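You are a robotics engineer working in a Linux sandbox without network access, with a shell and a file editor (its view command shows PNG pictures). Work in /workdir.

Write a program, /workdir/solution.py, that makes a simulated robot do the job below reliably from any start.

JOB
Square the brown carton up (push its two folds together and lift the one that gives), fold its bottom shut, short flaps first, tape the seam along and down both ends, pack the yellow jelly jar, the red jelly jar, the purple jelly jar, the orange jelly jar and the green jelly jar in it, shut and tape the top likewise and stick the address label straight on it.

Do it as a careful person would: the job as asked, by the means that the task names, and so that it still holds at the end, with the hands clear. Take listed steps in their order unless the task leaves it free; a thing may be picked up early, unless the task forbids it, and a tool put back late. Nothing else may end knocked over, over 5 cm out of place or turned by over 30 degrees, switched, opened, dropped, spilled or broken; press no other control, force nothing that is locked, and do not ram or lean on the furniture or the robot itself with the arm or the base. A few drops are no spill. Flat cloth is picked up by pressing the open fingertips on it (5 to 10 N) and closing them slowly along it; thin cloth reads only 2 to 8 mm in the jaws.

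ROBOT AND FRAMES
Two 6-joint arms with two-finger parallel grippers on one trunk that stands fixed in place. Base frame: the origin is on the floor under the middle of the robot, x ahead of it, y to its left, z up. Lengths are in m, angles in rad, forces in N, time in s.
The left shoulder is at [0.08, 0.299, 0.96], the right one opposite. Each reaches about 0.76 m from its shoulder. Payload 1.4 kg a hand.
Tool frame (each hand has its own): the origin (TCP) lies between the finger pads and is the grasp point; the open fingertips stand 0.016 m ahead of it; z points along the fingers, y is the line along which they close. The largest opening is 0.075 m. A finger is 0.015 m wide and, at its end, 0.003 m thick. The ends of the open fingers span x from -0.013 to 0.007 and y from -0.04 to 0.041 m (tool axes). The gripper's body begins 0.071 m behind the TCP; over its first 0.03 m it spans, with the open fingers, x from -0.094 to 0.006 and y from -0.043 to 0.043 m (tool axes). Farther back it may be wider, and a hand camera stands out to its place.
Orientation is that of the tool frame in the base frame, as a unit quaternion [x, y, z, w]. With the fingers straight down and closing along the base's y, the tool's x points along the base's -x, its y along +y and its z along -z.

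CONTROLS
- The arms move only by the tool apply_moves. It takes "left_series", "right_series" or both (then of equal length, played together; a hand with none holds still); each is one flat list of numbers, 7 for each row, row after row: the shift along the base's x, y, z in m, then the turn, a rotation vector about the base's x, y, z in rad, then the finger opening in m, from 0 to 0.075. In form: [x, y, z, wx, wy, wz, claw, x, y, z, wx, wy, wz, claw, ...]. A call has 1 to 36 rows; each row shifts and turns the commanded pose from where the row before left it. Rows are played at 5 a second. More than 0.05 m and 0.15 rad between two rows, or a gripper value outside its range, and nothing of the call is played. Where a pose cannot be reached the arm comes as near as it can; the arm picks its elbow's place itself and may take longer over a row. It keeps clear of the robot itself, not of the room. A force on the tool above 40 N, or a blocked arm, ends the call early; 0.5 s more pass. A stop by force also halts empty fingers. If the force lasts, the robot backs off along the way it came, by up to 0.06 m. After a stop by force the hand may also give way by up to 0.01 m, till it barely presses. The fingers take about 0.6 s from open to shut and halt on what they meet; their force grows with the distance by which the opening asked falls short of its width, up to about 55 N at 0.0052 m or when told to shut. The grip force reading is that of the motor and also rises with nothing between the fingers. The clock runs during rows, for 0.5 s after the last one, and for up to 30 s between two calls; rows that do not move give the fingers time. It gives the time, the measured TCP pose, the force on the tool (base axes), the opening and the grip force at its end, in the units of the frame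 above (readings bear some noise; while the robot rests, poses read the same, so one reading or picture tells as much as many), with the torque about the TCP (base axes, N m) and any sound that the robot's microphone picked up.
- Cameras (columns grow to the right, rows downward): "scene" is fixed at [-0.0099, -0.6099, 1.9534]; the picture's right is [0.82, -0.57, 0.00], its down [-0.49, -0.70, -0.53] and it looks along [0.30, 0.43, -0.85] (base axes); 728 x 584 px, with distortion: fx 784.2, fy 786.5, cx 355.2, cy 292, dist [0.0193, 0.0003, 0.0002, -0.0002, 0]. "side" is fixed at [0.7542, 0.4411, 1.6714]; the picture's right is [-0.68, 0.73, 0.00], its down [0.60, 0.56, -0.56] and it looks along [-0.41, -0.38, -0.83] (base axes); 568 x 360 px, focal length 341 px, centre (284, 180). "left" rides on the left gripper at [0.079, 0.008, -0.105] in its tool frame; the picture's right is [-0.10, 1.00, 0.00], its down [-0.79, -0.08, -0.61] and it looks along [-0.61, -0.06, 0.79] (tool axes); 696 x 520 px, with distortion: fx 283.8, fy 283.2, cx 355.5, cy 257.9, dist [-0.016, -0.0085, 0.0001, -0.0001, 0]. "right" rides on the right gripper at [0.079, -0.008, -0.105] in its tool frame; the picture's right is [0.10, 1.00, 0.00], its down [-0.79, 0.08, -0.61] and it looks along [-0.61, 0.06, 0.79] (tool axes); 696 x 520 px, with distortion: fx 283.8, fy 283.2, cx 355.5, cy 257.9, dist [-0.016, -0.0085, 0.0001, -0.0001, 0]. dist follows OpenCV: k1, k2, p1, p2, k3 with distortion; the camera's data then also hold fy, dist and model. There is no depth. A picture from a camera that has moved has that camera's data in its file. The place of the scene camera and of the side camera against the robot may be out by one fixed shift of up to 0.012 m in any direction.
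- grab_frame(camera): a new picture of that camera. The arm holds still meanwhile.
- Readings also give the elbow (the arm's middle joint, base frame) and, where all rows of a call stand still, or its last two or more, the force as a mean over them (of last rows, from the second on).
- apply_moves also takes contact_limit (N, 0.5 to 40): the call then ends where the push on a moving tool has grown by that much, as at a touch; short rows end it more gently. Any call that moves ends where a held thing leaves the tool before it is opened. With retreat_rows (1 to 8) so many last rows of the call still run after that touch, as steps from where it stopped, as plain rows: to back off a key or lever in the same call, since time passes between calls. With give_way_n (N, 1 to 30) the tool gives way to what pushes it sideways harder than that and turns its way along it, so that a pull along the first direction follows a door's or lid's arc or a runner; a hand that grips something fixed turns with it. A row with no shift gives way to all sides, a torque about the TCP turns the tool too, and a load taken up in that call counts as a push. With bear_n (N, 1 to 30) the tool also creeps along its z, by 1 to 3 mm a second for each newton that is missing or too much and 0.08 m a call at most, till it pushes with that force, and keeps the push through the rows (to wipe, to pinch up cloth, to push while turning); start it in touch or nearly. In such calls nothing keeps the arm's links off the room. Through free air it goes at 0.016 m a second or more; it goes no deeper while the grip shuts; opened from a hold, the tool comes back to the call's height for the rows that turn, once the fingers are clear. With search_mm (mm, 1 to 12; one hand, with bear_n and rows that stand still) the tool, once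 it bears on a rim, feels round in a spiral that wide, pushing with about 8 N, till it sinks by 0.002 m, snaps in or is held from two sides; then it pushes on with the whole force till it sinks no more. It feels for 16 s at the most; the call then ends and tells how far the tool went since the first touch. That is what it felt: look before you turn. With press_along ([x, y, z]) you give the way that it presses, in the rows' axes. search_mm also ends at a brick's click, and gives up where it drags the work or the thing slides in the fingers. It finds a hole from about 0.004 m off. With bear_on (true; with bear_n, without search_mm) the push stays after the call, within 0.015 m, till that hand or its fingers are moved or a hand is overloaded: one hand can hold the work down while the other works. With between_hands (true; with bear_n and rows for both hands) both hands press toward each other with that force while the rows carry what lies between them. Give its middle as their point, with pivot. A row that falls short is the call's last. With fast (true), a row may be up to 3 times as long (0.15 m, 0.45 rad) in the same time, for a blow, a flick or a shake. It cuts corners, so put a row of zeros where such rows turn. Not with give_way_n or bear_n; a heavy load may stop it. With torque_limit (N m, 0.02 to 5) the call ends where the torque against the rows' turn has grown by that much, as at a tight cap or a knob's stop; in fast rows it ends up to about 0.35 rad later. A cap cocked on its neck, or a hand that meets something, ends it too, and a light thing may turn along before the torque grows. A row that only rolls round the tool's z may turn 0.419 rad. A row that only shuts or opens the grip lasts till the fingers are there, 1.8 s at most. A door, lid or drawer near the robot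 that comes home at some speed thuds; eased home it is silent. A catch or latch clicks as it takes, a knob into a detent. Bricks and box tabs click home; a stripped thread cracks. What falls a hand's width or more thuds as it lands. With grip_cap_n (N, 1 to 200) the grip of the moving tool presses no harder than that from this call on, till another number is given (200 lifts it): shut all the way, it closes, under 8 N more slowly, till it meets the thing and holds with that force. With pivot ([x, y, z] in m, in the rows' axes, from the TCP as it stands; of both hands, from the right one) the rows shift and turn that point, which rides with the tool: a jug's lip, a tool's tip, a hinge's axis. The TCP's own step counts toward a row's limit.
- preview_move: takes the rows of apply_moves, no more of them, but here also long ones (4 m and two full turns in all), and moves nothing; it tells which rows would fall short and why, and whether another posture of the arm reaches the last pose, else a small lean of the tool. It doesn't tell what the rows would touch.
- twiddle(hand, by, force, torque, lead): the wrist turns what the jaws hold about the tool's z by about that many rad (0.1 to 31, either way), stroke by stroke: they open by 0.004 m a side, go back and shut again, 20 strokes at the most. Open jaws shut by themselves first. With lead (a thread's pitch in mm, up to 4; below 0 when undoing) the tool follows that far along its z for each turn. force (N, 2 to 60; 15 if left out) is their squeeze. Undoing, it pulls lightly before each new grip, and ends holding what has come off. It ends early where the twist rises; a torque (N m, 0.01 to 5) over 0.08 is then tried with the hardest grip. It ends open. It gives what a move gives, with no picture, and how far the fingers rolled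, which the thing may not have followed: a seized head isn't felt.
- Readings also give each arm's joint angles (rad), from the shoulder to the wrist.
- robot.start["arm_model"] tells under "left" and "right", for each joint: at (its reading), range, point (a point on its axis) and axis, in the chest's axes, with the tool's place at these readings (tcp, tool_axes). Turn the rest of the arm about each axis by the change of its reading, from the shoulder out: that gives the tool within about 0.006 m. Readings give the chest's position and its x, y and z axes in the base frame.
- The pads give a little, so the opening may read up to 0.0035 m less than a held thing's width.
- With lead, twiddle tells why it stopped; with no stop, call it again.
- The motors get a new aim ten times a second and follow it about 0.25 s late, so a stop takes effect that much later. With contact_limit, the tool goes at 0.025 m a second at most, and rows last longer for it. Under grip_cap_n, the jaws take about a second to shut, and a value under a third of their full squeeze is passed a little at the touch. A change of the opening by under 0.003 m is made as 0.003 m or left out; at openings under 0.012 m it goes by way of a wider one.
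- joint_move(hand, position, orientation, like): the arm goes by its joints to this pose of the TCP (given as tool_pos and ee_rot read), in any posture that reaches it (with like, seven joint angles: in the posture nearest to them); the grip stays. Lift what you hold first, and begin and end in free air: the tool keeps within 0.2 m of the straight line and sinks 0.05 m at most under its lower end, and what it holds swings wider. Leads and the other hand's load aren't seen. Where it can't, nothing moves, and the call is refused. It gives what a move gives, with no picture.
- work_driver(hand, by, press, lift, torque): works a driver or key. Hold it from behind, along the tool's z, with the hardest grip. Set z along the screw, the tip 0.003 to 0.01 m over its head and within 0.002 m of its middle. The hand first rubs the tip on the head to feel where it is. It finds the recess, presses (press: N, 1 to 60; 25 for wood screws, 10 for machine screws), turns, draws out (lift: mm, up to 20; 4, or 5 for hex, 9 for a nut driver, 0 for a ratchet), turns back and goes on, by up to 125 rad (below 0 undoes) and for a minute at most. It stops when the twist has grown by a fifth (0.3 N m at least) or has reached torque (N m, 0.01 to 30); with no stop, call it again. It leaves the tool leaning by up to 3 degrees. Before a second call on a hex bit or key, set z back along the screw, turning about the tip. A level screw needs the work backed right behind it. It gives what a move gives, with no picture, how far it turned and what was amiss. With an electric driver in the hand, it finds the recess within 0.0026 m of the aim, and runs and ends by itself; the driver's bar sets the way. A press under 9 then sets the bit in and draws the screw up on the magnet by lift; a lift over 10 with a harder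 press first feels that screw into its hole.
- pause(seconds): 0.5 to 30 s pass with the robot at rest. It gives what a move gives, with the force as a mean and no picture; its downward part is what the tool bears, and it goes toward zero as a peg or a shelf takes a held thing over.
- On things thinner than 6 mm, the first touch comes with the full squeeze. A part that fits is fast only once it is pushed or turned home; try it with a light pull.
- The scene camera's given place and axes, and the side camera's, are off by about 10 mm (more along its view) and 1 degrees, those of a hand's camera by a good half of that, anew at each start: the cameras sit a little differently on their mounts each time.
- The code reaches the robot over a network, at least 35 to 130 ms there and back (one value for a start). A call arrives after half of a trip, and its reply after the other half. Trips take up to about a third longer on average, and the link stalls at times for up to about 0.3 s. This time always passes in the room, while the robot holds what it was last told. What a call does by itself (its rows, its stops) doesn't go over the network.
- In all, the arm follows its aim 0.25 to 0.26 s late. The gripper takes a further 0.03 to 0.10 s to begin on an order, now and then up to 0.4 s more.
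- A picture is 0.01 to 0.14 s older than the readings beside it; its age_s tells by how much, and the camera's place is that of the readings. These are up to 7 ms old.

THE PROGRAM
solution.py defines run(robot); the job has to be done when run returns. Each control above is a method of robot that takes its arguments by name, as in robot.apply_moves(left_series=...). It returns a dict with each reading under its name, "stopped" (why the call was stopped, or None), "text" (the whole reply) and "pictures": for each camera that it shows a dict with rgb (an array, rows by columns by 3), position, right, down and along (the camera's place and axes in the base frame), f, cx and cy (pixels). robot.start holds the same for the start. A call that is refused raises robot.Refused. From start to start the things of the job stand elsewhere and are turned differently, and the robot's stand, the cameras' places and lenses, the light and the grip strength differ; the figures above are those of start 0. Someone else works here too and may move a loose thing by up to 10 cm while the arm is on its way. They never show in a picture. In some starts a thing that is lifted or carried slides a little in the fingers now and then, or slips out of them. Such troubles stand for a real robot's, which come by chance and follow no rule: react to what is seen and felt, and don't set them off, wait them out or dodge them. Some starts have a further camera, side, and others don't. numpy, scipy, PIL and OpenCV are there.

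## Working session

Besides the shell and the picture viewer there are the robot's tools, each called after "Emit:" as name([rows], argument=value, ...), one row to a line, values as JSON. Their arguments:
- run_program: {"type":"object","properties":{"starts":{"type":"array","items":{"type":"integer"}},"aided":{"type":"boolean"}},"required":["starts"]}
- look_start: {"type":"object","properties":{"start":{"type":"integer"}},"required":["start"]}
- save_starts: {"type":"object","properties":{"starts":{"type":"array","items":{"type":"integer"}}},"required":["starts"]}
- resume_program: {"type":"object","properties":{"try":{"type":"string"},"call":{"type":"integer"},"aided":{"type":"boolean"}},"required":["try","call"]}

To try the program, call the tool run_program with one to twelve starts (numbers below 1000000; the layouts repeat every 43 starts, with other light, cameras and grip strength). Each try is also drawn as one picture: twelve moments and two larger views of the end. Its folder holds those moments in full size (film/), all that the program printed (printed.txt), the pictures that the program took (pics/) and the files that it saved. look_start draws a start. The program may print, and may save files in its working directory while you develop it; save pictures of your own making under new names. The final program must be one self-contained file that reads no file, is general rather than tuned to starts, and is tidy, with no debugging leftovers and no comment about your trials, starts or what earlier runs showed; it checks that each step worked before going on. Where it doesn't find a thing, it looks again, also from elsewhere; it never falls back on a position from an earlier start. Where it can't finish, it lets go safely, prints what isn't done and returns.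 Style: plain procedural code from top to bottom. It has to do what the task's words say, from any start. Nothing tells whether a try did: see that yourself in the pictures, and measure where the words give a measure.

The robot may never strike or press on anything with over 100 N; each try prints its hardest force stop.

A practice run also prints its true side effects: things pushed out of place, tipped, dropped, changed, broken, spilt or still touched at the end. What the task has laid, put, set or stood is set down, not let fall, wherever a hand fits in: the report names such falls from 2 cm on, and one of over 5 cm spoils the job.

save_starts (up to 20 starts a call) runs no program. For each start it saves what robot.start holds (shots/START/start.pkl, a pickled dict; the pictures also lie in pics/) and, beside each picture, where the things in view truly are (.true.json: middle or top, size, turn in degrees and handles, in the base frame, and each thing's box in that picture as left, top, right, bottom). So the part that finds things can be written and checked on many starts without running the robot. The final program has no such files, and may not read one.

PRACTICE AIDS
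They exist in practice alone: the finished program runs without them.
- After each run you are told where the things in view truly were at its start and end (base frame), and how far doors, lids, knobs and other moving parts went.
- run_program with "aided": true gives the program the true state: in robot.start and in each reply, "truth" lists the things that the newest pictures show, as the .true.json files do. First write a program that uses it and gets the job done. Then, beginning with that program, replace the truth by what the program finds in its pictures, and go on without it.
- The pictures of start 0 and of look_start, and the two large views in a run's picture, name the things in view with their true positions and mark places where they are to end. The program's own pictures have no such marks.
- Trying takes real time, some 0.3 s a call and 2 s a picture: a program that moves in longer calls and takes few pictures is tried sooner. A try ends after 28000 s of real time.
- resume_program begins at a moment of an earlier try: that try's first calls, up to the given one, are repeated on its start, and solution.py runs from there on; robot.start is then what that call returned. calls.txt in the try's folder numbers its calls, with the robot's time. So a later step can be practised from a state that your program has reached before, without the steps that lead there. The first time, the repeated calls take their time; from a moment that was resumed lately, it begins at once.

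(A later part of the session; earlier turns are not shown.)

```bash
cd /workdir && cat src/g_plan.py src/h_look.py src/i_open.py src/k_carry.py
```

```text
# ---------------------------------------------------------------- choosing poses

def frame(middle, axes):
    return SimpleNamespace(middle=middle, axes=axes)


def on(base, tip, R, claw=0.0, push=(0, 0, 0)):
    """A waypoint in a frame such as the carton's: the fingertips' place, the hand's axes, its opening and its push."""
    R = base.axes @ R
    return base.middle + base.axes @ tip - R @ TIP, R, claw, np.r_[base.axes @ push, 0, 0, 0]


def tip_in(base, hand):
    p, R = where(hand)
    return (p + R @ TIP - base.middle) @ base.axes


def backed(waypoint, by):
    p, R, claw, _ = waypoint
    return p - by * R[:, 2], R, claw, NO_PUSH


def thing_boxes(*but):
    return [box for name, known in S.things.items() if name not in but for box in known.boxes]


def edge_balls(*cartons):
    edges = np.vstack([box_edges(box.boxes)[0] for box in cartons])
    return np.c_[edges, np.zeros(len(edges))]


def room_for(group):
    """The least gap between these balls and the things on the table."""
    near = [box for box in thing_boxes() if cdist([box[0]], group[:, :3]).min() < np.linalg.norm(box[2]) + 0.05]
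    return gaps(group, near).min()


def spare(hand, waypoints, boxes=(), others=balls(), back=0.0):
    """How well the arm fits at these poses, and on the way in from that far back: 1 is amply, below 0 not at all."""
    least = min(min(reserve(hand, *w[:2]) for w in waypoints) / 0.12, 1)
    if least < 0:
        return least - 10
    group = np.array([pose_balls(hand, w) for w in [*waypoints, backed(waypoints[0], back)]])
    room = gaps(group, [*boxes, *ROBOT_BOXES, slab(S.table - 0.005), slab(S.table + 0.3, BACK + 0.03)], others)
    return min(least, (room / np.minimum(0.4 * group[..., 3], 0.01)).min())


def choose(options, worth, enough=0.8):
    """The first option that is good enough, or else the best one, with its worth."""
    best = (None, -np.inf)
    for option in options:
        value = worth(option)
        if value > best[1]:
            best = (option, value)
        if value >= enough:
            break
    return best


# ---------------------------------------------------------------- looking

CAMERAS, USUAL_TABLE, LEAST_TABLE = (LEFT, RIGHT, SCENE), 0.735, {LEFT: 0.41, RIGHT: 0.55}


def rest_pose(hand):
    """Out of the way, with the camera on the working place."""
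    return vec(0.28, 0.28 * SIDE[hand], S.table + 0.27), pointing(-45 * SIDE[hand], 22)


def rest(*hands):
    for hand in hands:
        travel(hand, pose(hand, *rest_pose(hand), 0.0 if S.grip[hand] else WIDE))


def look_around():
    """Pictures from many sides, taken with the hands that hold nothing."""
    views = []
    for hand in (h for h in HANDS if not busy(h)):
        for entry in SURVEY[1:7]:
            if spare(hand, [survey_pose(hand, *entry)], carton_boxes(), other_arm(hand)) >= 1:
                with suppress(Trouble):
                    travel(hand, survey_pose(hand, *entry))
                    views.append(look(hand))
        rest(hand)
    return views + [look(SCENE)]


def survey():
    S.table = USUAL_TABLE
    views = calibrate()
    for _ in range(2):
        S.box = S.box or find_flat_carton(views, S.table, 0.01)
        S.table = S.box.table if S.box else S.table
        for name in (GUN, LABEL, "green", "purple", "red", "yellow", "orange"):
            found = S.things.get(name) or find_thing(views, name)
            if found:
                S.things[name] = found
        missing = [name for name in (GUN, LABEL, *JARS) if name not in S.things] + ["carton"] * (not S.box)
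        if not missing:
            break
        views += [v for v in look_around() if v["hand"] in HANDS]
    else:
        raise Trouble("not found: " + ", ".join(missing))
    S.reach = {h: max(LEAST_TABLE[h], *(SIDE[h] * S.things[name].p[1] for name in JARS)) for h in HANDS}
    rest(*HANDS)
    place_scene_camera(look(SCENE))


def other_stances(box):
    """How the carton may have come to rest instead, as long as it is empty."""
    if box.skew < 25 or any(S.packed.values()):
        return []
    taped = box.under > 45 or not S.untaped
    shapes = [(0, LYING, 90 * taped), (0, STANDING, 90 * taped)] + [(90, STANDING, 0)] * taped
    return [carton(*(body(box) - rot_z(rad(box.yaw))[:, 1] * WALL / 2 * (stance == LYING))[:2], box.table, box.yaw, box.skew, [flaps] * 4, stance, under)
            for flaps, stance, under in shapes if (stance, under) != (box.stance, box.under)]


def see_carton(place=0.008, yaw=3, skew=0, flaps=0, cameras=CAMERAS):
    """Brings what is known of the carton up to date; tells how far it is from where it was thought to be."""
    expect(table=S.table)
    S.views = [look(c) for c in cameras]
    box, score = follow_carton(S.views, S.box, place, yaw, skew, flaps)
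    if score < 0.42:
        S.views = [look(c) for c in CAMERAS]
        box, score = max((follow_carton(S.views, guess, 0.05, 15, 2 * skew, 2 * np.asarray(flaps)) for guess in [S.box, *other_stances(S.box)]),
                         key=lambda fit: fit[1])
    if score < 0.42:
        raise Trouble("the carton is not to be seen")
    old, S.box = S.box, box
    return np.linalg.norm(box.middle - old.middle) + 0.1 * abs(rad(box.yaw - old.yaw))


def expect(**changes):
    """Notes what a step should have done to the carton."""
    box = S.box
    S.box = carton(**{**dict(x=box.middle[0], y=box.middle[1], table=box.table, yaw=box.yaw, skew=box.skew, flaps=box.flaps,
                             stance=box.stance, under=box.under), **changes})


# ---------------------------------------------------------------- squaring the carton up
# The lying carton's level frame: origin on the table at the near end of the right wall's lower crease, x into the carton, y to the left.

TABLE_EDGE = 0.335
LIP, PIN, PUSHER, FOLD_ARC, OVERBEND, SPRUNG_BACK = -FLAP, 0.09, -0.0635, 0.145, 110, 43
WORKING_PLACES = [(0.42, 0.025, -118), (0.412, 0.015, -117), (0.405, 0.005, -115), (0.4, -0.005, -113)]


def ground(box):
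    axes = rot_z(rad(box.yaw + 90))
    return frame(vec(*box.boxes[6][0][:2], box.table) - axes @ vec(WALL / 2, HALF_LENGTH, 0), axes)


def lying(floor, skew):
    middle = floor.middle + floor.axes[:, 1] * (HALF_LENGTH - HALF_WIDTH * np.cos(rad(skew)))
    return carton(*middle[:2], floor.middle[2], yaw_of(floor.axes) - 90, skew, [0] * 4, LYING, 0)


FLAT_SHAPE, OPENING_SHAPE = (edge_balls(*[lying(frame(0 * EZ, np.eye(3)), skew) for skew in skews]) for skews in ([2], [2, 90, OVERBEND]))


def pin_pose(floor, tilt, inside, z, push=(0, 0, 0)):
    return on(floor, (LIP + inside, PIN, z), pointing(0, tilt, -90), 0.0, push)


def fold_pose(floor, R, angle, push=(0, 0, 0), off=0.0):
    a = rad(angle)
    return on(floor, (PUSHER, -0.011 - off - FOLD_ARC * np.cos(a), max(0.007, FOLD_ARC * np.sin(a) - 0.003)), R, 0.0, push)


def opening_hands(floor):
    """The left hand's tilt and the right hand's axes for opening the carton there, and how well all of it fits."""
    boxes, free = thing_boxes(), room_for(placed(OPENING_SHAPE, floor.middle, floor.axes)) / 0.01
    if free < -0.8:
        return None, None, free - 5
    tilt, left = choose((36, 44), lambda t: spare(LEFT, [pin_pose(floor, t, 0, 0.004)], boxes))
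    if left < -0.8:
        return None, None, left - 5
    pinning = pose_balls(LEFT, pin_pose(floor, tilt, 0, 0.004))
    R, right = choose([pointing(h, t, -90) for h, t in ((95, 40), (105, 36), (115, 36), (80, 36), (100, 28))], lambda R: min(
        spare(RIGHT, [fold_pose(floor, R, 0, off=0.02), fold_pose(floor, R, 0), fold_pose(floor, R, 60)], boxes, pinning),
        spare(RIGHT, [fold_pose(floor, R, OVERBEND)], boxes, pinning - (0, 0, 0, 0.012))))
    return tilt, R, min(free, left, right, flap_grip(lying(floor, SPRUNG_BACK))[1] if right > -0.8 else right)


def way_to_room():
    """The flat carton's level frames on the way to the nearest place where there is room to open it; none if it lies there."""
    def moved(by):
        Q = rot_z(by[2] * rad(500))
        return frame(middle + by * (1, 1, 0) + Q @ (start.middle - middle), Q @ start.axes)

    def way(by):
        ways = [[moved(by * (s + early * s * (1 - s))) for s in (0.2, 0.4, 0.6, 0.8, 1)] for early in (0 * EZ, *CORNERS[1:-1])]
        return choose(ways, lambda floors: room_for(np.vstack([placed(FLAT_SHAPE, f.middle, f.axes) for f in floors])), enough)

    def worth(by):
        floor = moved(by)
        on_table = min((floor.middle + floor.axes @ (LIP, y, 0))[0] + slack - TABLE_EDGE for y, slack in ((PIN, 0), (-0.15, 0.04)))
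        value = on_table / 0.01 + 0.8 + (not by.any())
        value = min(value, opening_hands(floor)[2] + 0.3 * (not by.any())) if value > -0.8 else value - 5
        tried.append((value, by))
        return value - 20 * (value > -0.8 and way(by)[1] < enough)

    start, middle, enough, tried = ground(S.box), S.box.middle * (1, 1, 0), min(0.003, room_for(edge_balls(S.box)) - 0.002), []
    options = [0.02 * vec(x, y, a) for x in range(-6, 7) for y in range(-6, 10) for a in range(-4, 5)]
    by, value = choose(sorted(options, key=np.linalg.norm), worth)
    if value < 0.5:
        finer = [near + 0.007 * d for _, near in sorted(tried, key=lambda t: -t[0])[:12] for d in (*CORNERS, *np.eye(3), *-np.eye(3))]
        by, value = choose([by, *finer], worth)
    note("slide", by * (1, 1, 500), round(value, 2))
    return [start, *way(by)[0]] if by.any() and value > -0.8 else []


def slide_carton(floors):
    """Slides the flat carton under a fingertip of each hand, unless it has been moved meanwhile."""
    def hands(floor, up, push=0):
        return {h: on(floor, (-0.02, y, 0.011 + up), pointing(-25 * SIDE[h], 18, -60 * SIDE[h]), 0.0, -push * EZ)
                for h, y in ((LEFT, 0.16), (RIGHT, -0.08))}

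    for hand, waypoint in hands(floors[0], 0.035).items():
        travel(hand, waypoint)
    if see_carton(0.006, 2) < 0.02:
        together(hands(floors[0], -0.002), *[hands(floor, 0, 4) for floor in (*floors, floors[-1])], speed=0.06)
        settle(*HANDS, within=0.003)
        ease(*HANDS)
        together(hands(floors[-1], 0.05), speed=0.1)
        S.box = lying(floors[-1], 2)
        see_carton(0.012, 4)


def pin_lip(floor, tilt):
    """Sets the left fingertips on the strip of the lower layer that stands out from under the upper one; tells if they are on it."""
    move(LEFT, pin_pose(floor, tilt, 0.02, 0.022), pin_pose(floor, tilt, 0.02, 0.012, (0, 0, -4)), speed=0.04)
    top = tip_in(floor, LEFT)[2]
    move(LEFT, pin_pose(floor, tilt, 0.02, top + 0.01), pin_pose(floor, tilt, -0.008, top + 0.01), pin_pose(floor, tilt, -0.008, top - 0.004), speed=0.06)
    settle(LEFT, within=0.001)
    move(LEFT, pin_pose(floor, tilt, 0.003, top - 0.004), pin_pose(floor, tilt, 0.009, top - 0.01), speed=0.015)
    push_with(LEFT, floor.axes @ (1, 0, -6))
    note("lip", top * 1000, tip_in(floor, LEFT) * 1000)
    return 0.005 < top - tip_in(floor, LEFT)[2] < 0.0092


def open_carton():
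    """Holds the lower layer down and pushes the right fold up and over, so that the creases keep the carton open."""
    floor = ground(S.box)
    tilt, R, fit = opening_hands(floor)
    if fit < -0.8:
        raise Trouble("there is no room to open the carton")
    travel(LEFT, pin_pose(floor, tilt, -0.01, 0.045))
    travel(RIGHT, backed(fold_pose(floor, R, 0, off=0.015), 0.05))
    moved = see_carton(0.004, 1)
    S.table, floor = S.box.table, ground(S.box)
    if moved < 0.015 and pin_lip(floor, tilt):
        push_with(LEFT, floor.axes @ (3, 0, -20))
        see_carton(0.004, 1)
        floor = ground(S.box)
        move(RIGHT, fold_pose(floor, R, 0, off=0.005), speed=0.08)
        settle(RIGHT)
        move(RIGHT, fold_pose(floor, R, 0, off=-0.011), speed=0.02)
        move_both({RIGHT: [fold_pose(floor, R, 0, (0, 8, -1))], LEFT: [pose(LEFT, push=floor.axes @ (3, -4, -20))]})
        move(RIGHT, *[fold_pose(floor, R, a, (0, 8, 0)) for a in (6, 12, 20, 30, 40)], speed=0.04)
        note("fold", tip_in(floor, RIGHT) * 1000, force(RIGHT), tsum())
        move(RIGHT, *[fold_pose(floor, R, a, (0, f, 0)) for a, f in ((50, 7), (65, 5), (80, 5), (95, 5), (OVERBEND, 5))], speed=0.08)
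        note("fold", tip_in(floor, RIGHT) * 1000, force(RIGHT), tsum())
        move(RIGHT, *[fold_pose(floor, R, a, (0, f, 0)) for a, f in ((100, 2), (85, 0), (70, 0), (50, 0))], fold_pose(floor, R, 45, off=0.05), speed=0.1)
    ease(LEFT)
    move(LEFT, pin_pose(floor, tilt, -0.02, 0.025), pin_pose(floor, tilt, -0.04, 0.06), speed=0.06)
    rest(LEFT)
    views = [look(camera) for camera in CAMERAS]
    S.box, _ = max((follow_carton(views, lying(floor, skew), 0.01, 3, spread, 2) for skew, spread in ((SPRUNG_BACK, 8), (2, 0))), key=lambda fit: fit[1])


def open_up():
    for _ in range(4):
        for _ in range(3):
            floors = way_to_room()
            if not floors:
                break
            slide_carton(floors)
        open_carton()
        if S.box.skew > 25:
            return
    raise Trouble("the carton does not open")


def flap_pose(base, skew, u, tilt, droop=0, claw=0.05):
    """The right hand on the long flap at +w, its jaws turned out of the flap's plane by droop."""
    place = vec(HALF_WIDTH * np.cos(rad(skew)) + u, HALF_WIDTH * np.sin(rad(skew)) + CARD / 2, FLAP - 0.017)
    return base.middle + base.axes @ place, base.axes @ rot_x(-rad(droop)) @ pointing(180, tilt), claw, NO_PUSH


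def flap_grip(box):
    """The grip on the lying carton's upper flap as (place along it, tilt, droop), and how well it fits."""
    return choose([(0.025, tilt, droop) for droop in (12, 20, 30) for tilt in (40, 30, 50)],
                  lambda grip: spare(RIGHT, [flap_pose(box, box.skew, *grip)], thing_boxes(), back=0.05))


def aloft(box, over, yaw, pitch, gap):
    """The carton's frame, tipped by pitch from standing, with its body over a place and its lowest corner by gap above the table."""
    corners = (np.vstack([m + (CORNERS * half) @ A.T for m, A, half in box.boxes]) - box.middle) @ box.axes
    axes = rot_z(rad(yaw)) @ rot_x(rad(pitch))
    return frame(vec(*(over + axes[:, 2] * WALL / 2)[:2], S.table + gap - (corners @ axes[2]).min()), axes)


def check_flap(hand):
    if not holds_flap(hand):
        raise Trouble(f"the {hand} hand has no hold of its flap")


def upright(place):
    return carton(*place[:2], S.table, place[2], 90, [0] * 4, STANDING, 90)


def working_place():
    """The middle and the yaw that let both hands work on the standing carton once it is square."""
    *place, yaw = choose(WORKING_PLACES, lambda at: room_for(edge_balls(upright(at))), 0.02)[0]
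    skew = rad(S.box.skew)
    return vec(*place, 0) + rot_z(rad(yaw)) @ (HALF_WIDTH * vec(-np.cos(skew), 1 - np.sin(skew), 0)), yaw


def stand_up():
    """Takes the lying carton by its upper flap, swings it under the hand and sets it down on its far end; the hand keeps hold."""
    grip, _ = flap_grip(S.box)
    travel(RIGHT, backed(flap_pose(S.box, S.box.skew, *grip), 0.05))
    see_carton(0.004, 1, 2, 2, (RIGHT, SCENE))
    box, (u, tilt, droop), (goal, yaw) = S.box, grip, working_place()
    note("place", *goal[:2], yaw)
    move(RIGHT, flap_pose(box, box.skew, *grip), speed=0.08)
    shift(RIGHT, 0.008 * EZ, speed=0.02, claw=0.0)
    shift(RIGHT, 0.012 * EZ, speed=0.03)
    check_flap(RIGHT)
    steps = [aloft(box, body(box) + share * (goal - body(box)), box.yaw + share * (yaw - box.yaw), pitch * (90 - droop), gap)
             for share, pitch, gap in ((0, 1, 0.003), (0.1, 0.85, 0.03), (0.4, 0.55, 0.035), (0.8, 0.2, 0.035), (1, 0, 0.03), (1, 0, 0.012), (1, 0, -0.001))]
    path = [flap_pose(step, box.skew, u, tilt, claw=0.0) for step in steps]
    move(RIGHT, *path[:-1], speed=0.1)
    settle(RIGHT)
    move(RIGHT, path[-1], speed=0.03)
    check_flap(RIGHT)
    expect(x=goal[0], y=goal[1], yaw=yaw, stance=STANDING)
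    see_carton(0.008, 3, 4, 4)


# ---------------------------------------------------------------- carrying things

GUN_NOSE = balls((-0.035, 0.02, 0, 0.028), (0, 0, 0.015, 0.013), (0, 0, -0.015, 0.013), (-0.005, 0.045, 0, 0.026))
GUN_BALLS = np.vstack([GUN_NOSE, balls(*[(x, 0.0335, 0, 0.017) for x in (-0.275, -0.25, -0.225, -0.2, -0.175)]),
                       np.c_[circle(ROLL, 0.028, 6)[0], [0.028] * 6]])
BODIES = {GUN: (GUN_BALLS, 3.7, vec(-0.114, 0.044, 0)), LABEL: (balls(), 0.0, 0 * EZ),
          **{name: (balls((0, 0, 0.024, 0.025), (0, 0, 0.042, 0.025)), 1.2, 0.03 * EZ) for name in JARS}}


def hold(hand, name, p, R):
    """Notes how a thing lies in the hand."""
    place, axes = where(hand)
    S.grip[hand] = grip = SimpleNamespace(name=name, p=(p - place) @ axes, R=axes.T @ R)
    shape, weight, middle = BODIES[name]
    S.held[hand], S.load[hand] = placed(shape, grip.p, grip.R), (weight, grip.p + grip.R @ middle)
    S.things.pop(name, None)


def unhold(hand):
    S.grip[hand], S.held[hand], S.load[hand] = None, balls(), NO_LOAD


def held_pose(hand):
    p, R = where(hand)
    return p + R @ S.grip[hand].p, R @ S.grip[hand].R


def bring(hand, p, R, push=0 * EZ):
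    """The waypoint that puts the held thing at this pose, where it pushes with its origin."""
    axes = R @ S.grip[hand].R.T
    place = p - axes @ S.grip[hand].p
    return place, axes, S.aim[hand][2], np.r_[push, np.cross(p - place - axes @ TIP, push)]


def seek(name):
    found = find_thing(look_around(), name)
    if not found:
        raise Trouble(f"the {name} is not to be seen")
    S.things[name] = found


def see_thing(name, hand):
    """Looks at a thing from close by; tells if it is where it was thought to be."""
    old = S.things.pop(name)
    found = find_thing([look(hand), look(SCENE)], name, old)
    if not found:
        seek(name)
        return False
    S.things[name] = found
    note("thing", name, herr(name, found.p, found.R))
    return np.linalg.norm(found.p - old.p) + 0.15 * np.linalg.norm(rotvec(found.R @ old.R.T)) < 0.015


def approach(hand, name, grip_on, back):
    """Brings the open hand before a thing, which may have been moved meanwhile, and gives the pose for gripping it."""
    if name not in S.things:
        seek(name)
    for _ in range(4):
        travel(hand, backed(grip_on(S.things[name]), back))
        if see_thing(name, hand):
            S.taken_from[name] = S.things[name]
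            return grip_on(S.things[name])
    raise Trouble(f"the {name} does not keep its place")


def close(hand):
    move(hand, *[pose(hand, claw=0.0)] * 3)


def set_down(hand, p, R, claw):
    """Lowers the held thing till it stands, and opens the hand."""
    move(hand, bring(hand, p + 0.012 * EZ, R), speed=0.08)
    settle(hand, within=0.002, most=4)
    move(hand, bring(hand, p - 0.002 * EZ, R), speed=0.03)
    note("down", miss(hand)[:3] * 1000, force(hand), herr(S.grip[hand].name, *held_pose(hand)))
    S.things[S.grip[hand].name] = thing(S.grip[hand].name, p, R)
    unhold(hand)
    move(hand, *[S.aim[hand]] * 2, *[pose(hand, claw=claw)] * 3)
```

```bash
cd /workdir && cat src/l_tape.py src/m_turn.py src/n_jars.py src/o_label.py
```

```text
# ---------------------------------------------------------------- taping

GUN_GRIPS = {RIGHT: (vec(-0.196, 0.0335, 0.003), pointing(0, 30)), LEFT: (vec(-0.239, 0.0335, 0.005), tool_axes(rot_y(rad(10)) @ EZ, EX))}
HANDOVER_AXES = rot_z(rad(22)) @ rot_y(rad(54)) @ rot_x(rad(90))
HANDOVER = vec(0.37, 0.0, 1.19) - HANDOVER_AXES @ (-0.22, 0.0335, 0), HANDOVER_AXES
ROLLER, LEG, TAPE_FORCE, DROOP = 0.012, 0.042, 5.5, 1.0
TOP, HOLDING_FORCE, STEADYING = CARD + ROLLER, 11, pointing(180, 40)
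END, LEAN = {RIGHT: 1.0, LEFT: -1.0}, {RIGHT: 28, LEFT: 23}


def gun_grip(hand, p, R, claw):
    return p + R @ GUN_GRIPS[hand][0], R @ GUN_GRIPS[hand][1], claw, NO_PUSH


def holds_gun(hand):
    return holds(hand, 0.015, 0.03)


def check_gun(hand):
    if not holds_gun(hand):
        raise Trouble(f"the {hand} hand has no hold of the tape gun")


def hold_gun(hand, p, R, droop=0.0):
    """The pads turn the handle flush with them; held level, the gun then droops between them."""
    place, axes = where(hand)
    gripped = (place - p) @ R * (1, 0, 1) + HANDLE[0] * EY
    R = turn(np.cross(R[:, 1], axes[:, 1] * np.sign(R[:, 1] @ axes[:, 1]))) @ R @ rot_y(rad(droop))
    hold(hand, GUN, place - R @ gripped, R)


def take_gun():
    goal = approach(RIGHT, GUN, lambda gun: gun_grip(RIGHT, gun.p, gun.R, 0.055), 0.06)
    gun = S.things[GUN]
    move(RIGHT, backed(goal, 0.04), goal, speed=0.06)
    settle(RIGHT)
    close(RIGHT)
    check_gun(RIGHT)
    hold_gun(RIGHT, gun.p, gun.R, DROOP)
    move(RIGHT, bring(RIGHT, gun.p + 0.02 * EZ, gun.R), bring(RIGHT, gun.p + 0.09 * EZ, gun.R), speed=0.1)
    check_gun(RIGHT)


def put_gun_back():
    if S.grip[LEFT]:
        hand_over(LEFT)
        rest(LEFT)
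    if not S.grip[RIGHT]:
        return
    p, R = S.taken_from[GUN].p, S.taken_from[GUN].R
    hold_gun(RIGHT, *held_pose(RIGHT), 2 * DROOP)
    travel(RIGHT, bring(RIGHT, p + 0.07 * EZ, R))
    set_down(RIGHT, p, R, 0.05)
    move(RIGHT, backed(S.aim[RIGHT], 0.07), speed=0.1)


def hand_over(giver):
    taker = OTHER[giver]
    travel(giver, bring(giver, *HANDOVER))
    travel(taker, backed(gun_grip(taker, *HANDOVER, 0.06), 0.07))
    p, R = held_pose(giver)
    move(taker, gun_grip(taker, p, R, 0.06), speed=0.08)
    settle(taker)
    close(taker)
    check_gun(taker)
    hold_gun(taker, *held_pose(giver))
    unhold(giver)
    move_both({taker: [S.aim[taker]] * 5, giver: [S.aim[giver]] * 2 + [pose(giver, claw=0.06)] * 3})
    move(giver, backed(S.aim[giver], 0.08), speed=0.1)


def gun_on_seam(hand, along, z, w=0.0, lean=0):
    """The roller on the seam, at this distance from the middle toward the hand's end; the handle leans back by lean more than usual."""
    out, a = END[hand] * EX, rad(LEAN[hand] + lean)
    ahead = -(out * np.sin(a) + EZ * np.cos(a))
    axes = np.column_stack([ahead, np.cross(np.cross(out, EZ), ahead), np.cross(out, EZ)])
    return S.box.middle + S.box.axes @ (along * out + (0, w, z)), S.box.axes @ axes


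def roller(hand, along, z, w=0.0, push=(0, 0), lean=0):
    return bring(hand, *gun_on_seam(hand, along, z, w, lean), S.box.axes @ (push[0] * END[hand], 0, push[1]))


def roll(hand, *path, speed=0.04):
    """Rolls while the other hand keeps the carton from sliding; tells if tape was heard coming off."""
    move_both(braced(hand, path), speed)
    check_gun(hand)
    note("roll", ((held_pose(hand)[0] - S.box.middle) @ S.box.axes * 1000).round(), herr(GUN, *held_pose(hand)), terr(S.box), S.reply.get("heard", ""))
    return "rip" in str(S.reply.get("heard"))


def tape_end_wall(hand):
    """Lays tape up the end wall; tells the roller's place across the seam at which it took."""
    wall = HALF_LENGTH + CARD + ROLLER
    for w in (0, -0.007, 0.007, -0.014, 0.014):
        move(hand, roller(hand, wall + 0.012, -LEG, w), speed=0.06)
        settle(hand, within=0.001, most=4)
        roll(hand, roller(hand, wall - 0.006, -LEG, w), speed=0.03)
        started = roll(hand, *[roller(hand, wall, z, w, (-TAPE_FORCE, 0)) for z in (-LEG, -LEG + 0.012)], speed=0.02)
        if started:
            roll(hand, *[roller(hand, wall, z, w, (-f, 0)) for z, f in ((-0.014, TAPE_FORCE), (-0.006, 3), (-0.003, 0))], speed=0.025)
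            return w
        roll(hand, roller(hand, wall + 0.012, -LEG + 0.012, w))
    raise Trouble("the tape did not stick")


def run_along(hand, w, *places):
    """Presses tape on the seam up to each of the places; tells for each if tape came off."""
    return [roll(hand, roller(hand, along, TOP - 0.003, w, (0, -TAPE_FORCE), 3), speed=0.03) for along in places]


def begin_strip(hand):
    """Up the end wall, over the edge and onto the seam; tells the roller's place across it."""
    w = tape_end_wall(hand)
    roll(hand, *[roller(hand, *place, w) for place in ((0.128, 0.012), (0.116, 0.029), (0.094, 0.029))], speed=0.05)
    settle(hand, most=3)
    roll(hand, roller(hand, 0.094, TOP - 0.008, w), speed=0.05)
    run_along(hand, w, 0.094, 0.076)
    return w


def end_strip(hand, w, stop):
    """Along the seam to stop; lifting the gun back then cuts the tape."""
    laid = run_along(hand, w, *np.linspace(0.076, stop, 4)[1:])
    roll(hand, roller(hand, stop, TOP - 0.003, w, (0, -2), 12), roller(hand, stop, TOP + 0.015, w, lean=16), speed=0.03)
    roll(hand, roller(hand, stop + 0.02, 0.06, w, lean=14), roller(hand, stop + 0.05, 0.12, w, lean=12), speed=0.08)
    if not any(laid):
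        raise Trouble("the tape did not stick along the seam")


def hover(hand):
    travel(hand, roller(hand, 0.16, 0.0))
    move(hand, roller(hand, 0.15, -LEG), speed=0.1)


def steady(u):
    """The right hand's open fingertips, on both sides of the seam, keep the carton in place."""
    move(RIGHT, at(u, 0, 0.014, STEADYING, 0.04), at(u, 0, 0.001, STEADYING, 0.04), speed=0.06)
    push_with(RIGHT, -HOLDING_FORCE * EZ)


def lift_off(hand):
    ease(hand)
    shift(hand, 0.06 * EZ, speed=0.08)


def push_carton(place, inward, middle, yaw):
    """The left fingertips push the shut carton at a place on a wall, and keep to it on the way to the new pose."""
    def pusher(share, off, up=0.0, press=0):
        base = frame(*blend(start, (middle, rot_z(rad(yaw))), share))
        return on(base, place - (0.004 + off) * inward + up * EZ, ACROSS_FLAT, 0.0, press * inward)

    start = S.box.middle, S.box.axes
    travel(LEFT, pusher(0, 0.02, 0.04))
    move(LEFT, pusher(0, 0.012), pusher(0, 0), *[pusher(share, 0, 0, 2) for share in np.linspace(0.15, 1, 6)], speed=0.04)
    move(LEFT, pusher(1, 0.015), pusher(1, 0.02, 0.08), speed=0.08)
    expect(x=middle[0], y=middle[1], yaw=yaw)
    rest(LEFT)
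    see_carton(0.012, 6)


def make_room():
    """Pushes the carton to the right if the feeder leaves the gun no room at its left end."""
    for _ in range(2):
        if room_for(placed(GUN_NOSE, *gun_on_seam(LEFT, 0.15, -LEG))) < 0.01 and S.box.middle[1] > -0.05:
            note("room")
            rest(RIGHT)
            push_carton(vec(-HALF_LENGTH - CARD, -0.055, -0.018), EX, S.box.middle + (0.005, -0.055, 0), S.box.yaw)


def tape_right_half():
    """The left hand holds the flaps down meanwhile."""
    take_gun()
    hover(RIGHT)
    see_carton(0.003, 1)
    end_strip(RIGHT, begin_strip(RIGHT), 0.012)


def tape_left_half():
    """The left hand lays a strip from its end till it overlaps the first one; the right hand keeps the carton in place."""
    if not S.grip[LEFT]:
        make_room()
        if not S.grip[RIGHT]:
            take_gun()
        hand_over(RIGHT)
    hover(LEFT)
    travel(RIGHT, at(0.025, 0, 0.05, STEADYING, 0.04))
    see_carton(0.005, 2)
    steady(0.025)
    w = begin_strip(LEFT)
    ease(RIGHT)
    shift(RIGHT, 0.014 * EZ)
    steady(0.088)
    end_strip(LEFT, w, -0.048)


def look_at_top():
    """Pictures of the shut carton from above and from both sides."""
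    rest(RIGHT)
    travel(LEFT, at(0, 0, 0.12, pointing(90, 15), WIDE))
    views = [look(LEFT)]
    rest(LEFT)
    see_carton(0.005, 2, 0, (0, 0, 8, 8))
    return views + S.views


def tape_missing(views, hand):
    """Whether a place on this hand's half of the seam, or on its end wall, is seen to be no more vivid than the card beside it."""
    places = [(u, CARD + 0.001) for u in np.arange(0, 0.101, 0.02)] + [(HALF_LENGTH + CARD + 0.001, -z) for z in (0.012, 0.03)]
    points = np.array([[(END[hand] * u, w, z) for w in (-0.045, -0.01, 0.01, 0.045)] for u, z in places]) @ S.box.axes.T + S.box.middle
    most = np.full(len(places), np.nan)
    for view in views:
        pixels, shown = project(view, points)
        shown &= ~hidden(points.reshape(-1, 3), view["place"], S.box.boxes).reshape(shown.shape)
        colours = sample(view["smooth"], pixels)
        vivid = 1 - colours.min(2) / (colours.max(2) + 1)
        clear = shown.all(1) & (np.linalg.norm(pixels[:, 0] - pixels[:, 3], axis=1) > 25)
        most = np.fmax(most, np.where(clear, vivid[:, 1:3].mean(1) - vivid[:, ::3].mean(1), np.nan))
    note("tape", hand, (most * 100).round())
    return (most < 0.05).any()


# ---------------------------------------------------------------- turning the carton over

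SQUEEZE, BALANCE = 7, -0.011


def squeezing(centre, axes, gap=0.0, press=0.0):
    """Both hands' fingertips on the end walls of a carton that is placed like this; the left ones are apart, so that it turns with them."""
    waypoints = {}
    for hand, lean, spin, claw in ((LEFT, 80, 0, 0.036), (RIGHT, 76, 270, 0.0)):
        out, along = END[hand] * EX, vec(0, np.sin(rad(lean)), -np.cos(rad(lean)))
        R = tool_axes(along * np.cos(rad(40)) - out * np.sin(rad(40)), -out) @ rot_z(rad(spin))
        waypoints[hand] = on(frame(centre, axes), out * (HALF_LENGTH + CARD + 0.003 + gap) + BALANCE * EZ, R, claw, -press * out)
    return waypoints


def tip_over():
    """Takes the carton between both hands and lays it down with its open end toward the robot."""
    def tipped(pitch, x, y, height, yaw, gap=0.0, press=SQUEEZE):
        return squeezing(vec(x, y, S.table + height), rot_z(rad(yaw)) @ rot_x(-rad(pitch)), gap, press)

    for hand, goal in squeezing(body(S.box) + 0.03 * EZ, S.box.axes, 0.04).items():
        travel(hand, goal)
    see_carton(0.005, 2)
    centre, axes, yaw = body(S.box), S.box.axes, S.box.yaw
    together(squeezing(centre, axes, 0.02), speed=0.1)
    settle(*HANDS)
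    together(squeezing(centre, axes), *[squeezing(centre, axes, 0, SQUEEZE)] * 2, speed=0.04)
    x, y = 0.435, choose((0, -0.015, -0.03), lambda side: min(
        spare(h, [w], thing_boxes()) for h, w in tipped(90, 0.435, side, 0.078, -90, 0.02).items()), 0.3)[0]
    together(tipped(0, *centre[:2], 0.18, yaw), tipped(22, 0.44, 0.02, 0.2, (yaw - 100) / 2), tipped(45, 0.44, y / 2, 0.2, -100),
             tipped(68, 0.43, y, 0.19, -92), tipped(90, x, y, 0.15, -90), tipped(90, x, y, 0.078, -90), speed=0.06)
    together(*[tipped(90, x, y, z, -90, gap, 0) for z, gap in ((0.078, 0), (0.078, 0.02), (0.16, 0.04))], speed=0.05)
    S.box = carton(x - WALL / 2, y, S.table, -90, 90, [0] * 4, LYING, 90)
    rest(*HANDS)
    see_carton(0.012, 6)


# ---------------------------------------------------------------- the jars

# For each hand, the places in the carton that it can fill: u, w, and the hand's heading and tilt there.
SLOTS = {LEFT: [(-0.075, -0.014, 0, -12), (0.075, -0.014, 180, -12), (0.0, -0.016, 0, -6)],
         RIGHT: [(0.039, 0.042, -100, -12), (-0.039, 0.042, -90, -12), (0.0, -0.042, 75, -12)]}
PACKING_TILT, FLOOR, TIGHT = -12, 2 * CARD, -0.5


def jar_grip(p, heading, tilt, claw=0.07):
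    """From above the fingers hold the lid; from the side they reach farther round the jar."""
    R, height, short = pointing(heading, tilt), np.interp(tilt, (20, 60), (0.057, 0.047)), np.interp(tilt, (15, 45), (0.008, 0))
    return p + height * EZ - short * R[:, 2] + 0.003 * R[:, 0], R, claw, NO_PUSH


def jar_heading(hand, name, p, tilt, packing=False):
    """The hand's heading for a jar that stands at p, and how well it fits, now or when the carton stands ready for packing."""
    outward = np.degrees(np.arctan2(*(p - ARM_BASE[hand])[1::-1]))
    boxes = thing_boxes(name) + (upright(WORKING_PLACES[0]).boxes if packing and S.box.stance == LYING else S.box.boxes)
    return choose([outward + a * s for a in (0, 20, 40, 60, 75, 90, 100, 108) for s in (1, -1)],
                  lambda heading: spare(hand, [jar_grip(p, heading, tilt)], boxes, back=0.05), 0.7)


def holds_jar(hand):
    return holds(hand, 0.04, 0.053)


def check_jar(hand):
    if not holds_jar(hand):
        raise Trouble(f"the {hand} hand has no hold of the jar")


def take_jar(hand, name, tilt):
    def grip_on(jar):
        heading, fit = jar_heading(hand, name, jar.p, tilt)
        if fit < TIGHT:
            raise Trouble(f"the {name} jar cannot be gripped")
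        return jar_grip(jar.p, heading, tilt)

    goal = approach(hand, name, grip_on, 0.07)
    move(hand, backed(goal, 0.03), speed=0.1)
    settle(hand, within=0.003)
    move(hand, goal, speed=0.06)
    settle(hand)
    close(hand)
    check_jar(hand)
    (place, R), p, axes = where(hand), S.things[name].p, goal[1] @ pointing(0, tilt).T
    hold(hand, name, p + axes[:, 1] * (axes[:, 1] @ (place - p)), axes)
    move(hand, *[bring(hand, held_pose(hand)[0] + z * EZ, axes) for z in (0.02, 0.06, 0.1)], speed=0.12)
    check_jar(hand)


def carry_jar(hand, p, R):
    travel(hand, bring(hand, p, R))
    check_jar(hand)


def stand_jar(hand, spot):
    """Sets the jar down on the table."""
    tilt = np.degrees(np.arctan2(S.grip[hand].R[2, 0], -S.grip[hand].R[2, 2]))
    R = rot_z(rad(jar_heading(hand, S.grip[hand].name, spot, tilt)[0]))
    carry_jar(hand, spot + 0.1 * EZ, R)
    set_down(hand, spot, R, 0.07)
    move(hand, backed(S.aim[hand], 0.07), speed=0.1)


def hands_for(name):
    return sorted(HANDS, key=lambda hand: -SIDE[hand] * S.things[name].p[1])


def in_the_way(p):
    """Whether a jar there hinders opening the carton or turning it over."""
    if S.box.under > 45:
        return False
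    swept = [box for skew in (2, OVERBEND) for box in lying(ground(S.box), skew).boxes]
    return (p[0] < 0.58 and -0.23 < p[1] < 0.3) or (p[0] < 0.61 and abs(p[1]) < 0.2) or room_round(p, swept) < 0.03


def room_round(p, boxes):
    return gaps(balls((*p + 0.03 * EZ, JAR_RADIUS)), boxes)[0]


def fetching(hand, name, packing=False):
    """The hand's tilt for taking the jar from where it stands, and how well it fits."""
    return choose(range(0, 60, 4), lambda tilt: jar_heading(hand, name, S.things[name].p, tilt, packing)[1], 0.7)


def parking(hand, name):
    """The hand's tilt for moving the jar, a spot for it, and how well both fit."""
    def room(spot):
        return min(room_round(spot, thing_boxes(name) + S.box.boxes), room_round(spot, S.things[GUN].boxes) - 0.03)

    p, (tilt, fit) = S.things[name].p, fetching(hand, name)
    spots = [vec(x, y * SIDE[hand], S.table) for x in (0.37, 0.395, 0.42, 0.445, 0.47) for y in np.arange(S.reach[hand], 0.2, -0.02)]
    spots = sorted((s for s in spots if room(s) > 0.015 and not in_the_way(s)), key=lambda s: 0.1 * np.linalg.norm(s - p) - min(room(s), 0.05))
    spot, fit_there = choose(spots * int(fit > TIGHT), lambda s: min(jar_heading(hand, name, s, tilt)[1], jar_heading(hand, name, s, PACKING_TILT, True)[1]), 0.7)
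    return tilt, spot, min(fit, fit_there)


def park_jar(name):
    """Stands the jar where it is out of the way and can be gripped for packing."""
    hand, fit = choose(hands_for(name), lambda h: parking(h, name)[2], 0.5)
    if fit < TIGHT:
        raise Trouble(f"the {name} jar cannot be moved")
    tilt, spot, _ = parking(hand, name)
    note("park", name, hand, tilt, spot, fit)
    take_jar(hand, name, tilt)
    stand_jar(hand, spot)
    rest(hand)


def packing_hand(name):
    """The hand that can grip the jar for packing and has a slot left, or None."""
    for hand in hands_for(name):
        if len(S.packed[hand]) < 3 and jar_heading(hand, name, S.things[name].p, PACKING_TILT)[1] > 0.5:
            return hand
    return None


def clear_the_way():
    """Moves the jars that are in the carton's way, or would be out of reach behind it."""
    for name in sorted(JARS, key=lambda n: S.things[n].p[0]):
        if in_the_way(S.things[name].p) or all(fetching(hand, name, True)[1] < 0.5 for hand in hands_for(name)):
            park_jar(name)


def pack_jar(name):
    """Lowers the jar into the carton, over the middle at first and then into its slot."""
    def over_slot(height, inward):
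        place = vec(u, w, height - WALL - CARD) - inward * unit((u, 2 * w, 0))
        return S.box.middle + S.box.axes @ place, S.box.axes @ rot_z(rad(heading))

    if name not in S.things:
        seek(name)
    if not packing_hand(name):
        park_jar(name)
    hand = packing_hand(name)
    u, w, heading, tilt = SLOTS[hand][len(S.packed[hand])]
    take_jar(hand, name, tilt)
    carry_jar(hand, *over_slot(0.2, 0.02))
    see_carton(0.005, 2)
    way = [reachable(hand, bring(hand, *over_slot(*step))) for step in ((0.2, 0.02), (0.15, 0.02), (0.11, 0.015), (0.085, 0.005), (0.05, 0.002))]
    for stretch in (way[:2], way[2:4], way[4:]):
        move(hand, *stretch, speed=0.08)
        settle(hand, within=0.003, most=3)
        note("in", miss(hand)[:3] * 1000, herr(name, *held_pose(hand)), terr(S.box))
        if not holds_jar(hand) or np.linalg.norm(miss(hand)[:3]) > 0.012:
            raise Trouble(f"the {name} jar does not go in")
    set_down(hand, *over_slot(FLOOR, 0), 0.056)
    S.packed[hand].append(name)
    del S.things[name]
    move(hand, *[(p, R, 0.056, NO_PUSH) for p, R, _, _ in way[::-1][:-1]], speed=0.12)
    rest(hand)


# ---------------------------------------------------------------- the label

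LABEL_YAW, LABEL_LANE, FAR_END, FREE_LENGTH = -166, -0.027, -0.057, 0.1


def turn_for_label():
    """Pushes the near wall by its left end, so that the carton turns till the left hand can lay the label along it."""
    see_carton(0.005, 2)
    for _ in range(3):
        pivot = S.box.middle + 0.085 * S.box.axes[:, 0]
        if S.box.yaw > LABEL_YAW + 9:
            push_carton(vec(-0.085, -HALF_WIDTH - CARD, -0.03), EY, pivot + rot_z(rad(LABEL_YAW - S.box.yaw)) @ (S.box.middle - pivot), LABEL_YAW)


def whiteness(views, p, R):
    """How much of the label's shape looks white there."""
    return colour_layer(views, p + patch(-0.045, 0.045, -0.03, 0.03)[None] @ R.T, "white").mean()


def label_grip(label):
    """Open jaws over and under the end that stands out from the feeder."""
    def at_tilt(tilt):
        return on(frame(label.p, label.R), (0.014 - LABEL_HALF[0], 0, 0), pointing(0, tilt, -90), 0.03)

    return at_tilt(choose((62, 56, 68, 50), lambda tilt: spare(LEFT, [at_tilt(tilt)], back=0.08))[0])


def take_label():
    goal = approach(LEFT, LABEL, label_grip, 0.08)
    label = S.things[LABEL]
    move(LEFT, (goal[0] - 0.03 * label.R[:, 0], *goal[1:]), speed=0.06)
    settle(LEFT)
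    move(LEFT, goal, speed=0.04)
    settle(LEFT)
    close(LEFT)
    move(LEFT, *[pose(LEFT, goal[0] + label.R @ by) for by in ((-0.01, 0, 0.015), (-0.03, 0, 0.055), (-0.05, 0, 0.115))], speed=0.035)
    travel(LEFT, laying(34, 0.05))
    if whiteness([look(camera) for camera in CAMERAS], label.p, label.R) > 0.35:
        raise Trouble("the label stayed on the feeder")
    hold(LEFT, LABEL, *where(LEFT))
    S.things["feeder"] = label


def laying(slope, up=0.0):
    """The left hand, which holds the label at this slope with its far end on the carton."""
    a = rad(slope)
    return at(FAR_END + FREE_LENGTH * np.cos(a), LABEL_LANE, 0.004 + up + FREE_LENGTH * np.sin(a), pointing(180, 68, -90))


def lay_label():
    """The left hand lays the label down from its far end; the right one holds it there while the left draws off, then wipes it on."""
    def wiper(along, up=0.0, press=0):
        return at(FAR_END + along, LABEL_LANE, 0.006 + up, R, 0.0, (0, 0, -press))

    see_carton(0.004, 1)
    travel(LEFT, laying(34, 0.03), speed=0.1)
    settle(LEFT)
    move(LEFT, *[laying(slope) for slope in (34, 25, 15, 6)], speed=0.04)
    settle(LEFT)
    R, _ = choose([pointing(h, t, r) for t in (35, 25, 45) for h in (230, 215, 245) for r in (0, 90, -90)],
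                  lambda R: spare(RIGHT, [at(FAR_END + s, LABEL_LANE, z, R) for s, z in ((0.02, 0.04), (0.05, 0.006))], (), other_arm(RIGHT)))
    note("wiper", _, [(t.get("centre"), t.get("yaw"), t.get("tilt")) for t in truth(LABEL)])
    travel(RIGHT, wiper(0.015, 0.04))
    settle(RIGHT)
    move(RIGHT, wiper(0.015), wiper(0.015, 0, 6), wiper(0.05, 0, 6), wiper(0.05, 0, 11), speed=0.04)
    unhold(LEFT)
    move(LEFT, *[pose(LEFT, claw=0.012)] * 3)
    back, place = S.box.axes[:, 0], S.aim[LEFT][0]
    move(LEFT, pose(LEFT, place + 0.035 * back), pose(LEFT, place + 0.04 * back + 0.04 * EZ), speed=0.03)
    rest(LEFT)
    move(RIGHT, wiper(0.05, 0, 5), wiper(0.108, 0, 5), wiper(0.108), wiper(0.108, 0.05), speed=0.04)
    views = look_at_top()
    note("label", truth(LABEL), [t.get("yaw") for t in truth("brown carton")])
    if whiteness(views[:1], S.box.middle + S.box.axes @ (0, LABEL_LANE, CARD), S.box.axes) < 0.4:
        raise Trouble("the label is not on the carton")
```

```bash
cd /workdir && cat dev/ed.py && cat dev/hover.py && grep -h -E "^.{0,12}fold [23] " runs/125*/printed.txt | cut -c1-110 | head -70
```

```text
import os; os.chdir('/workdir')
def path(f): return f if '.' in f else f'src/{f}.py'
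def sub(f,a,b,n=1):
    f=path(f); s=open(f).read(); assert s.count(a)==n,(f,a,s.count(a)); open(f,'w').write(s.replace(a,b))
def swap(f,first,nxt,new):
    "replace from `first` up to (not including) `nxt` (None: end of file)"
    f=path(f); s=open(f).read(); i=s.index(first); j=s.index(nxt,i+1) if nxt else len(s); open(f,'w').write(s[:i]+new+s[j:])
"in-hand gun fit on the hover pictures"
import sys; sys.path.insert(0,'/workdir/dev')
from retrack import *
def samples(run):
    for r in sorted(glob.glob(f'/workdir/runs/{run}_*')):
        H=dict(stream(r+'/hist.pkl')); P={x[0]:x[2:] for x in stream(r+'/replies.pkl')}
        for f in sorted(glob.glob(r+'/my/*_track.pkl')):
            n=int(os.path.basename(f).split('_')[0])
            if n not in H: continue
            state(H,P,n); hs=[h for h in HANDS if S.grip[h] and S.grip[h].name==GUN]
            if not hs: continue
            h=hs[0]; V,_,_,b,tr=views_of(r,n); S.reply['truth']=tr; t=truth('red tape gun')
            if not t or 'handles' not in t[0]: continue
            keep=S.held[h]; S.held[h]=balls()
            for v in V: v['arms']=np.vstack([pose_balls(k,(*where(k),opening(k))) for k in HANDS if k!=v['hand']]); v['free']=free_pixels(v)
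            yield os.path.basename(r)[9:],n,h,V,dict(vars(S))
if __name__=='__main__':
    pickle.dump([(a,n,h,lean(V),s) for a,n,h,V,s in samples(sys.argv[1])],open('/workdir/cache/hover.pk','wb'))
```

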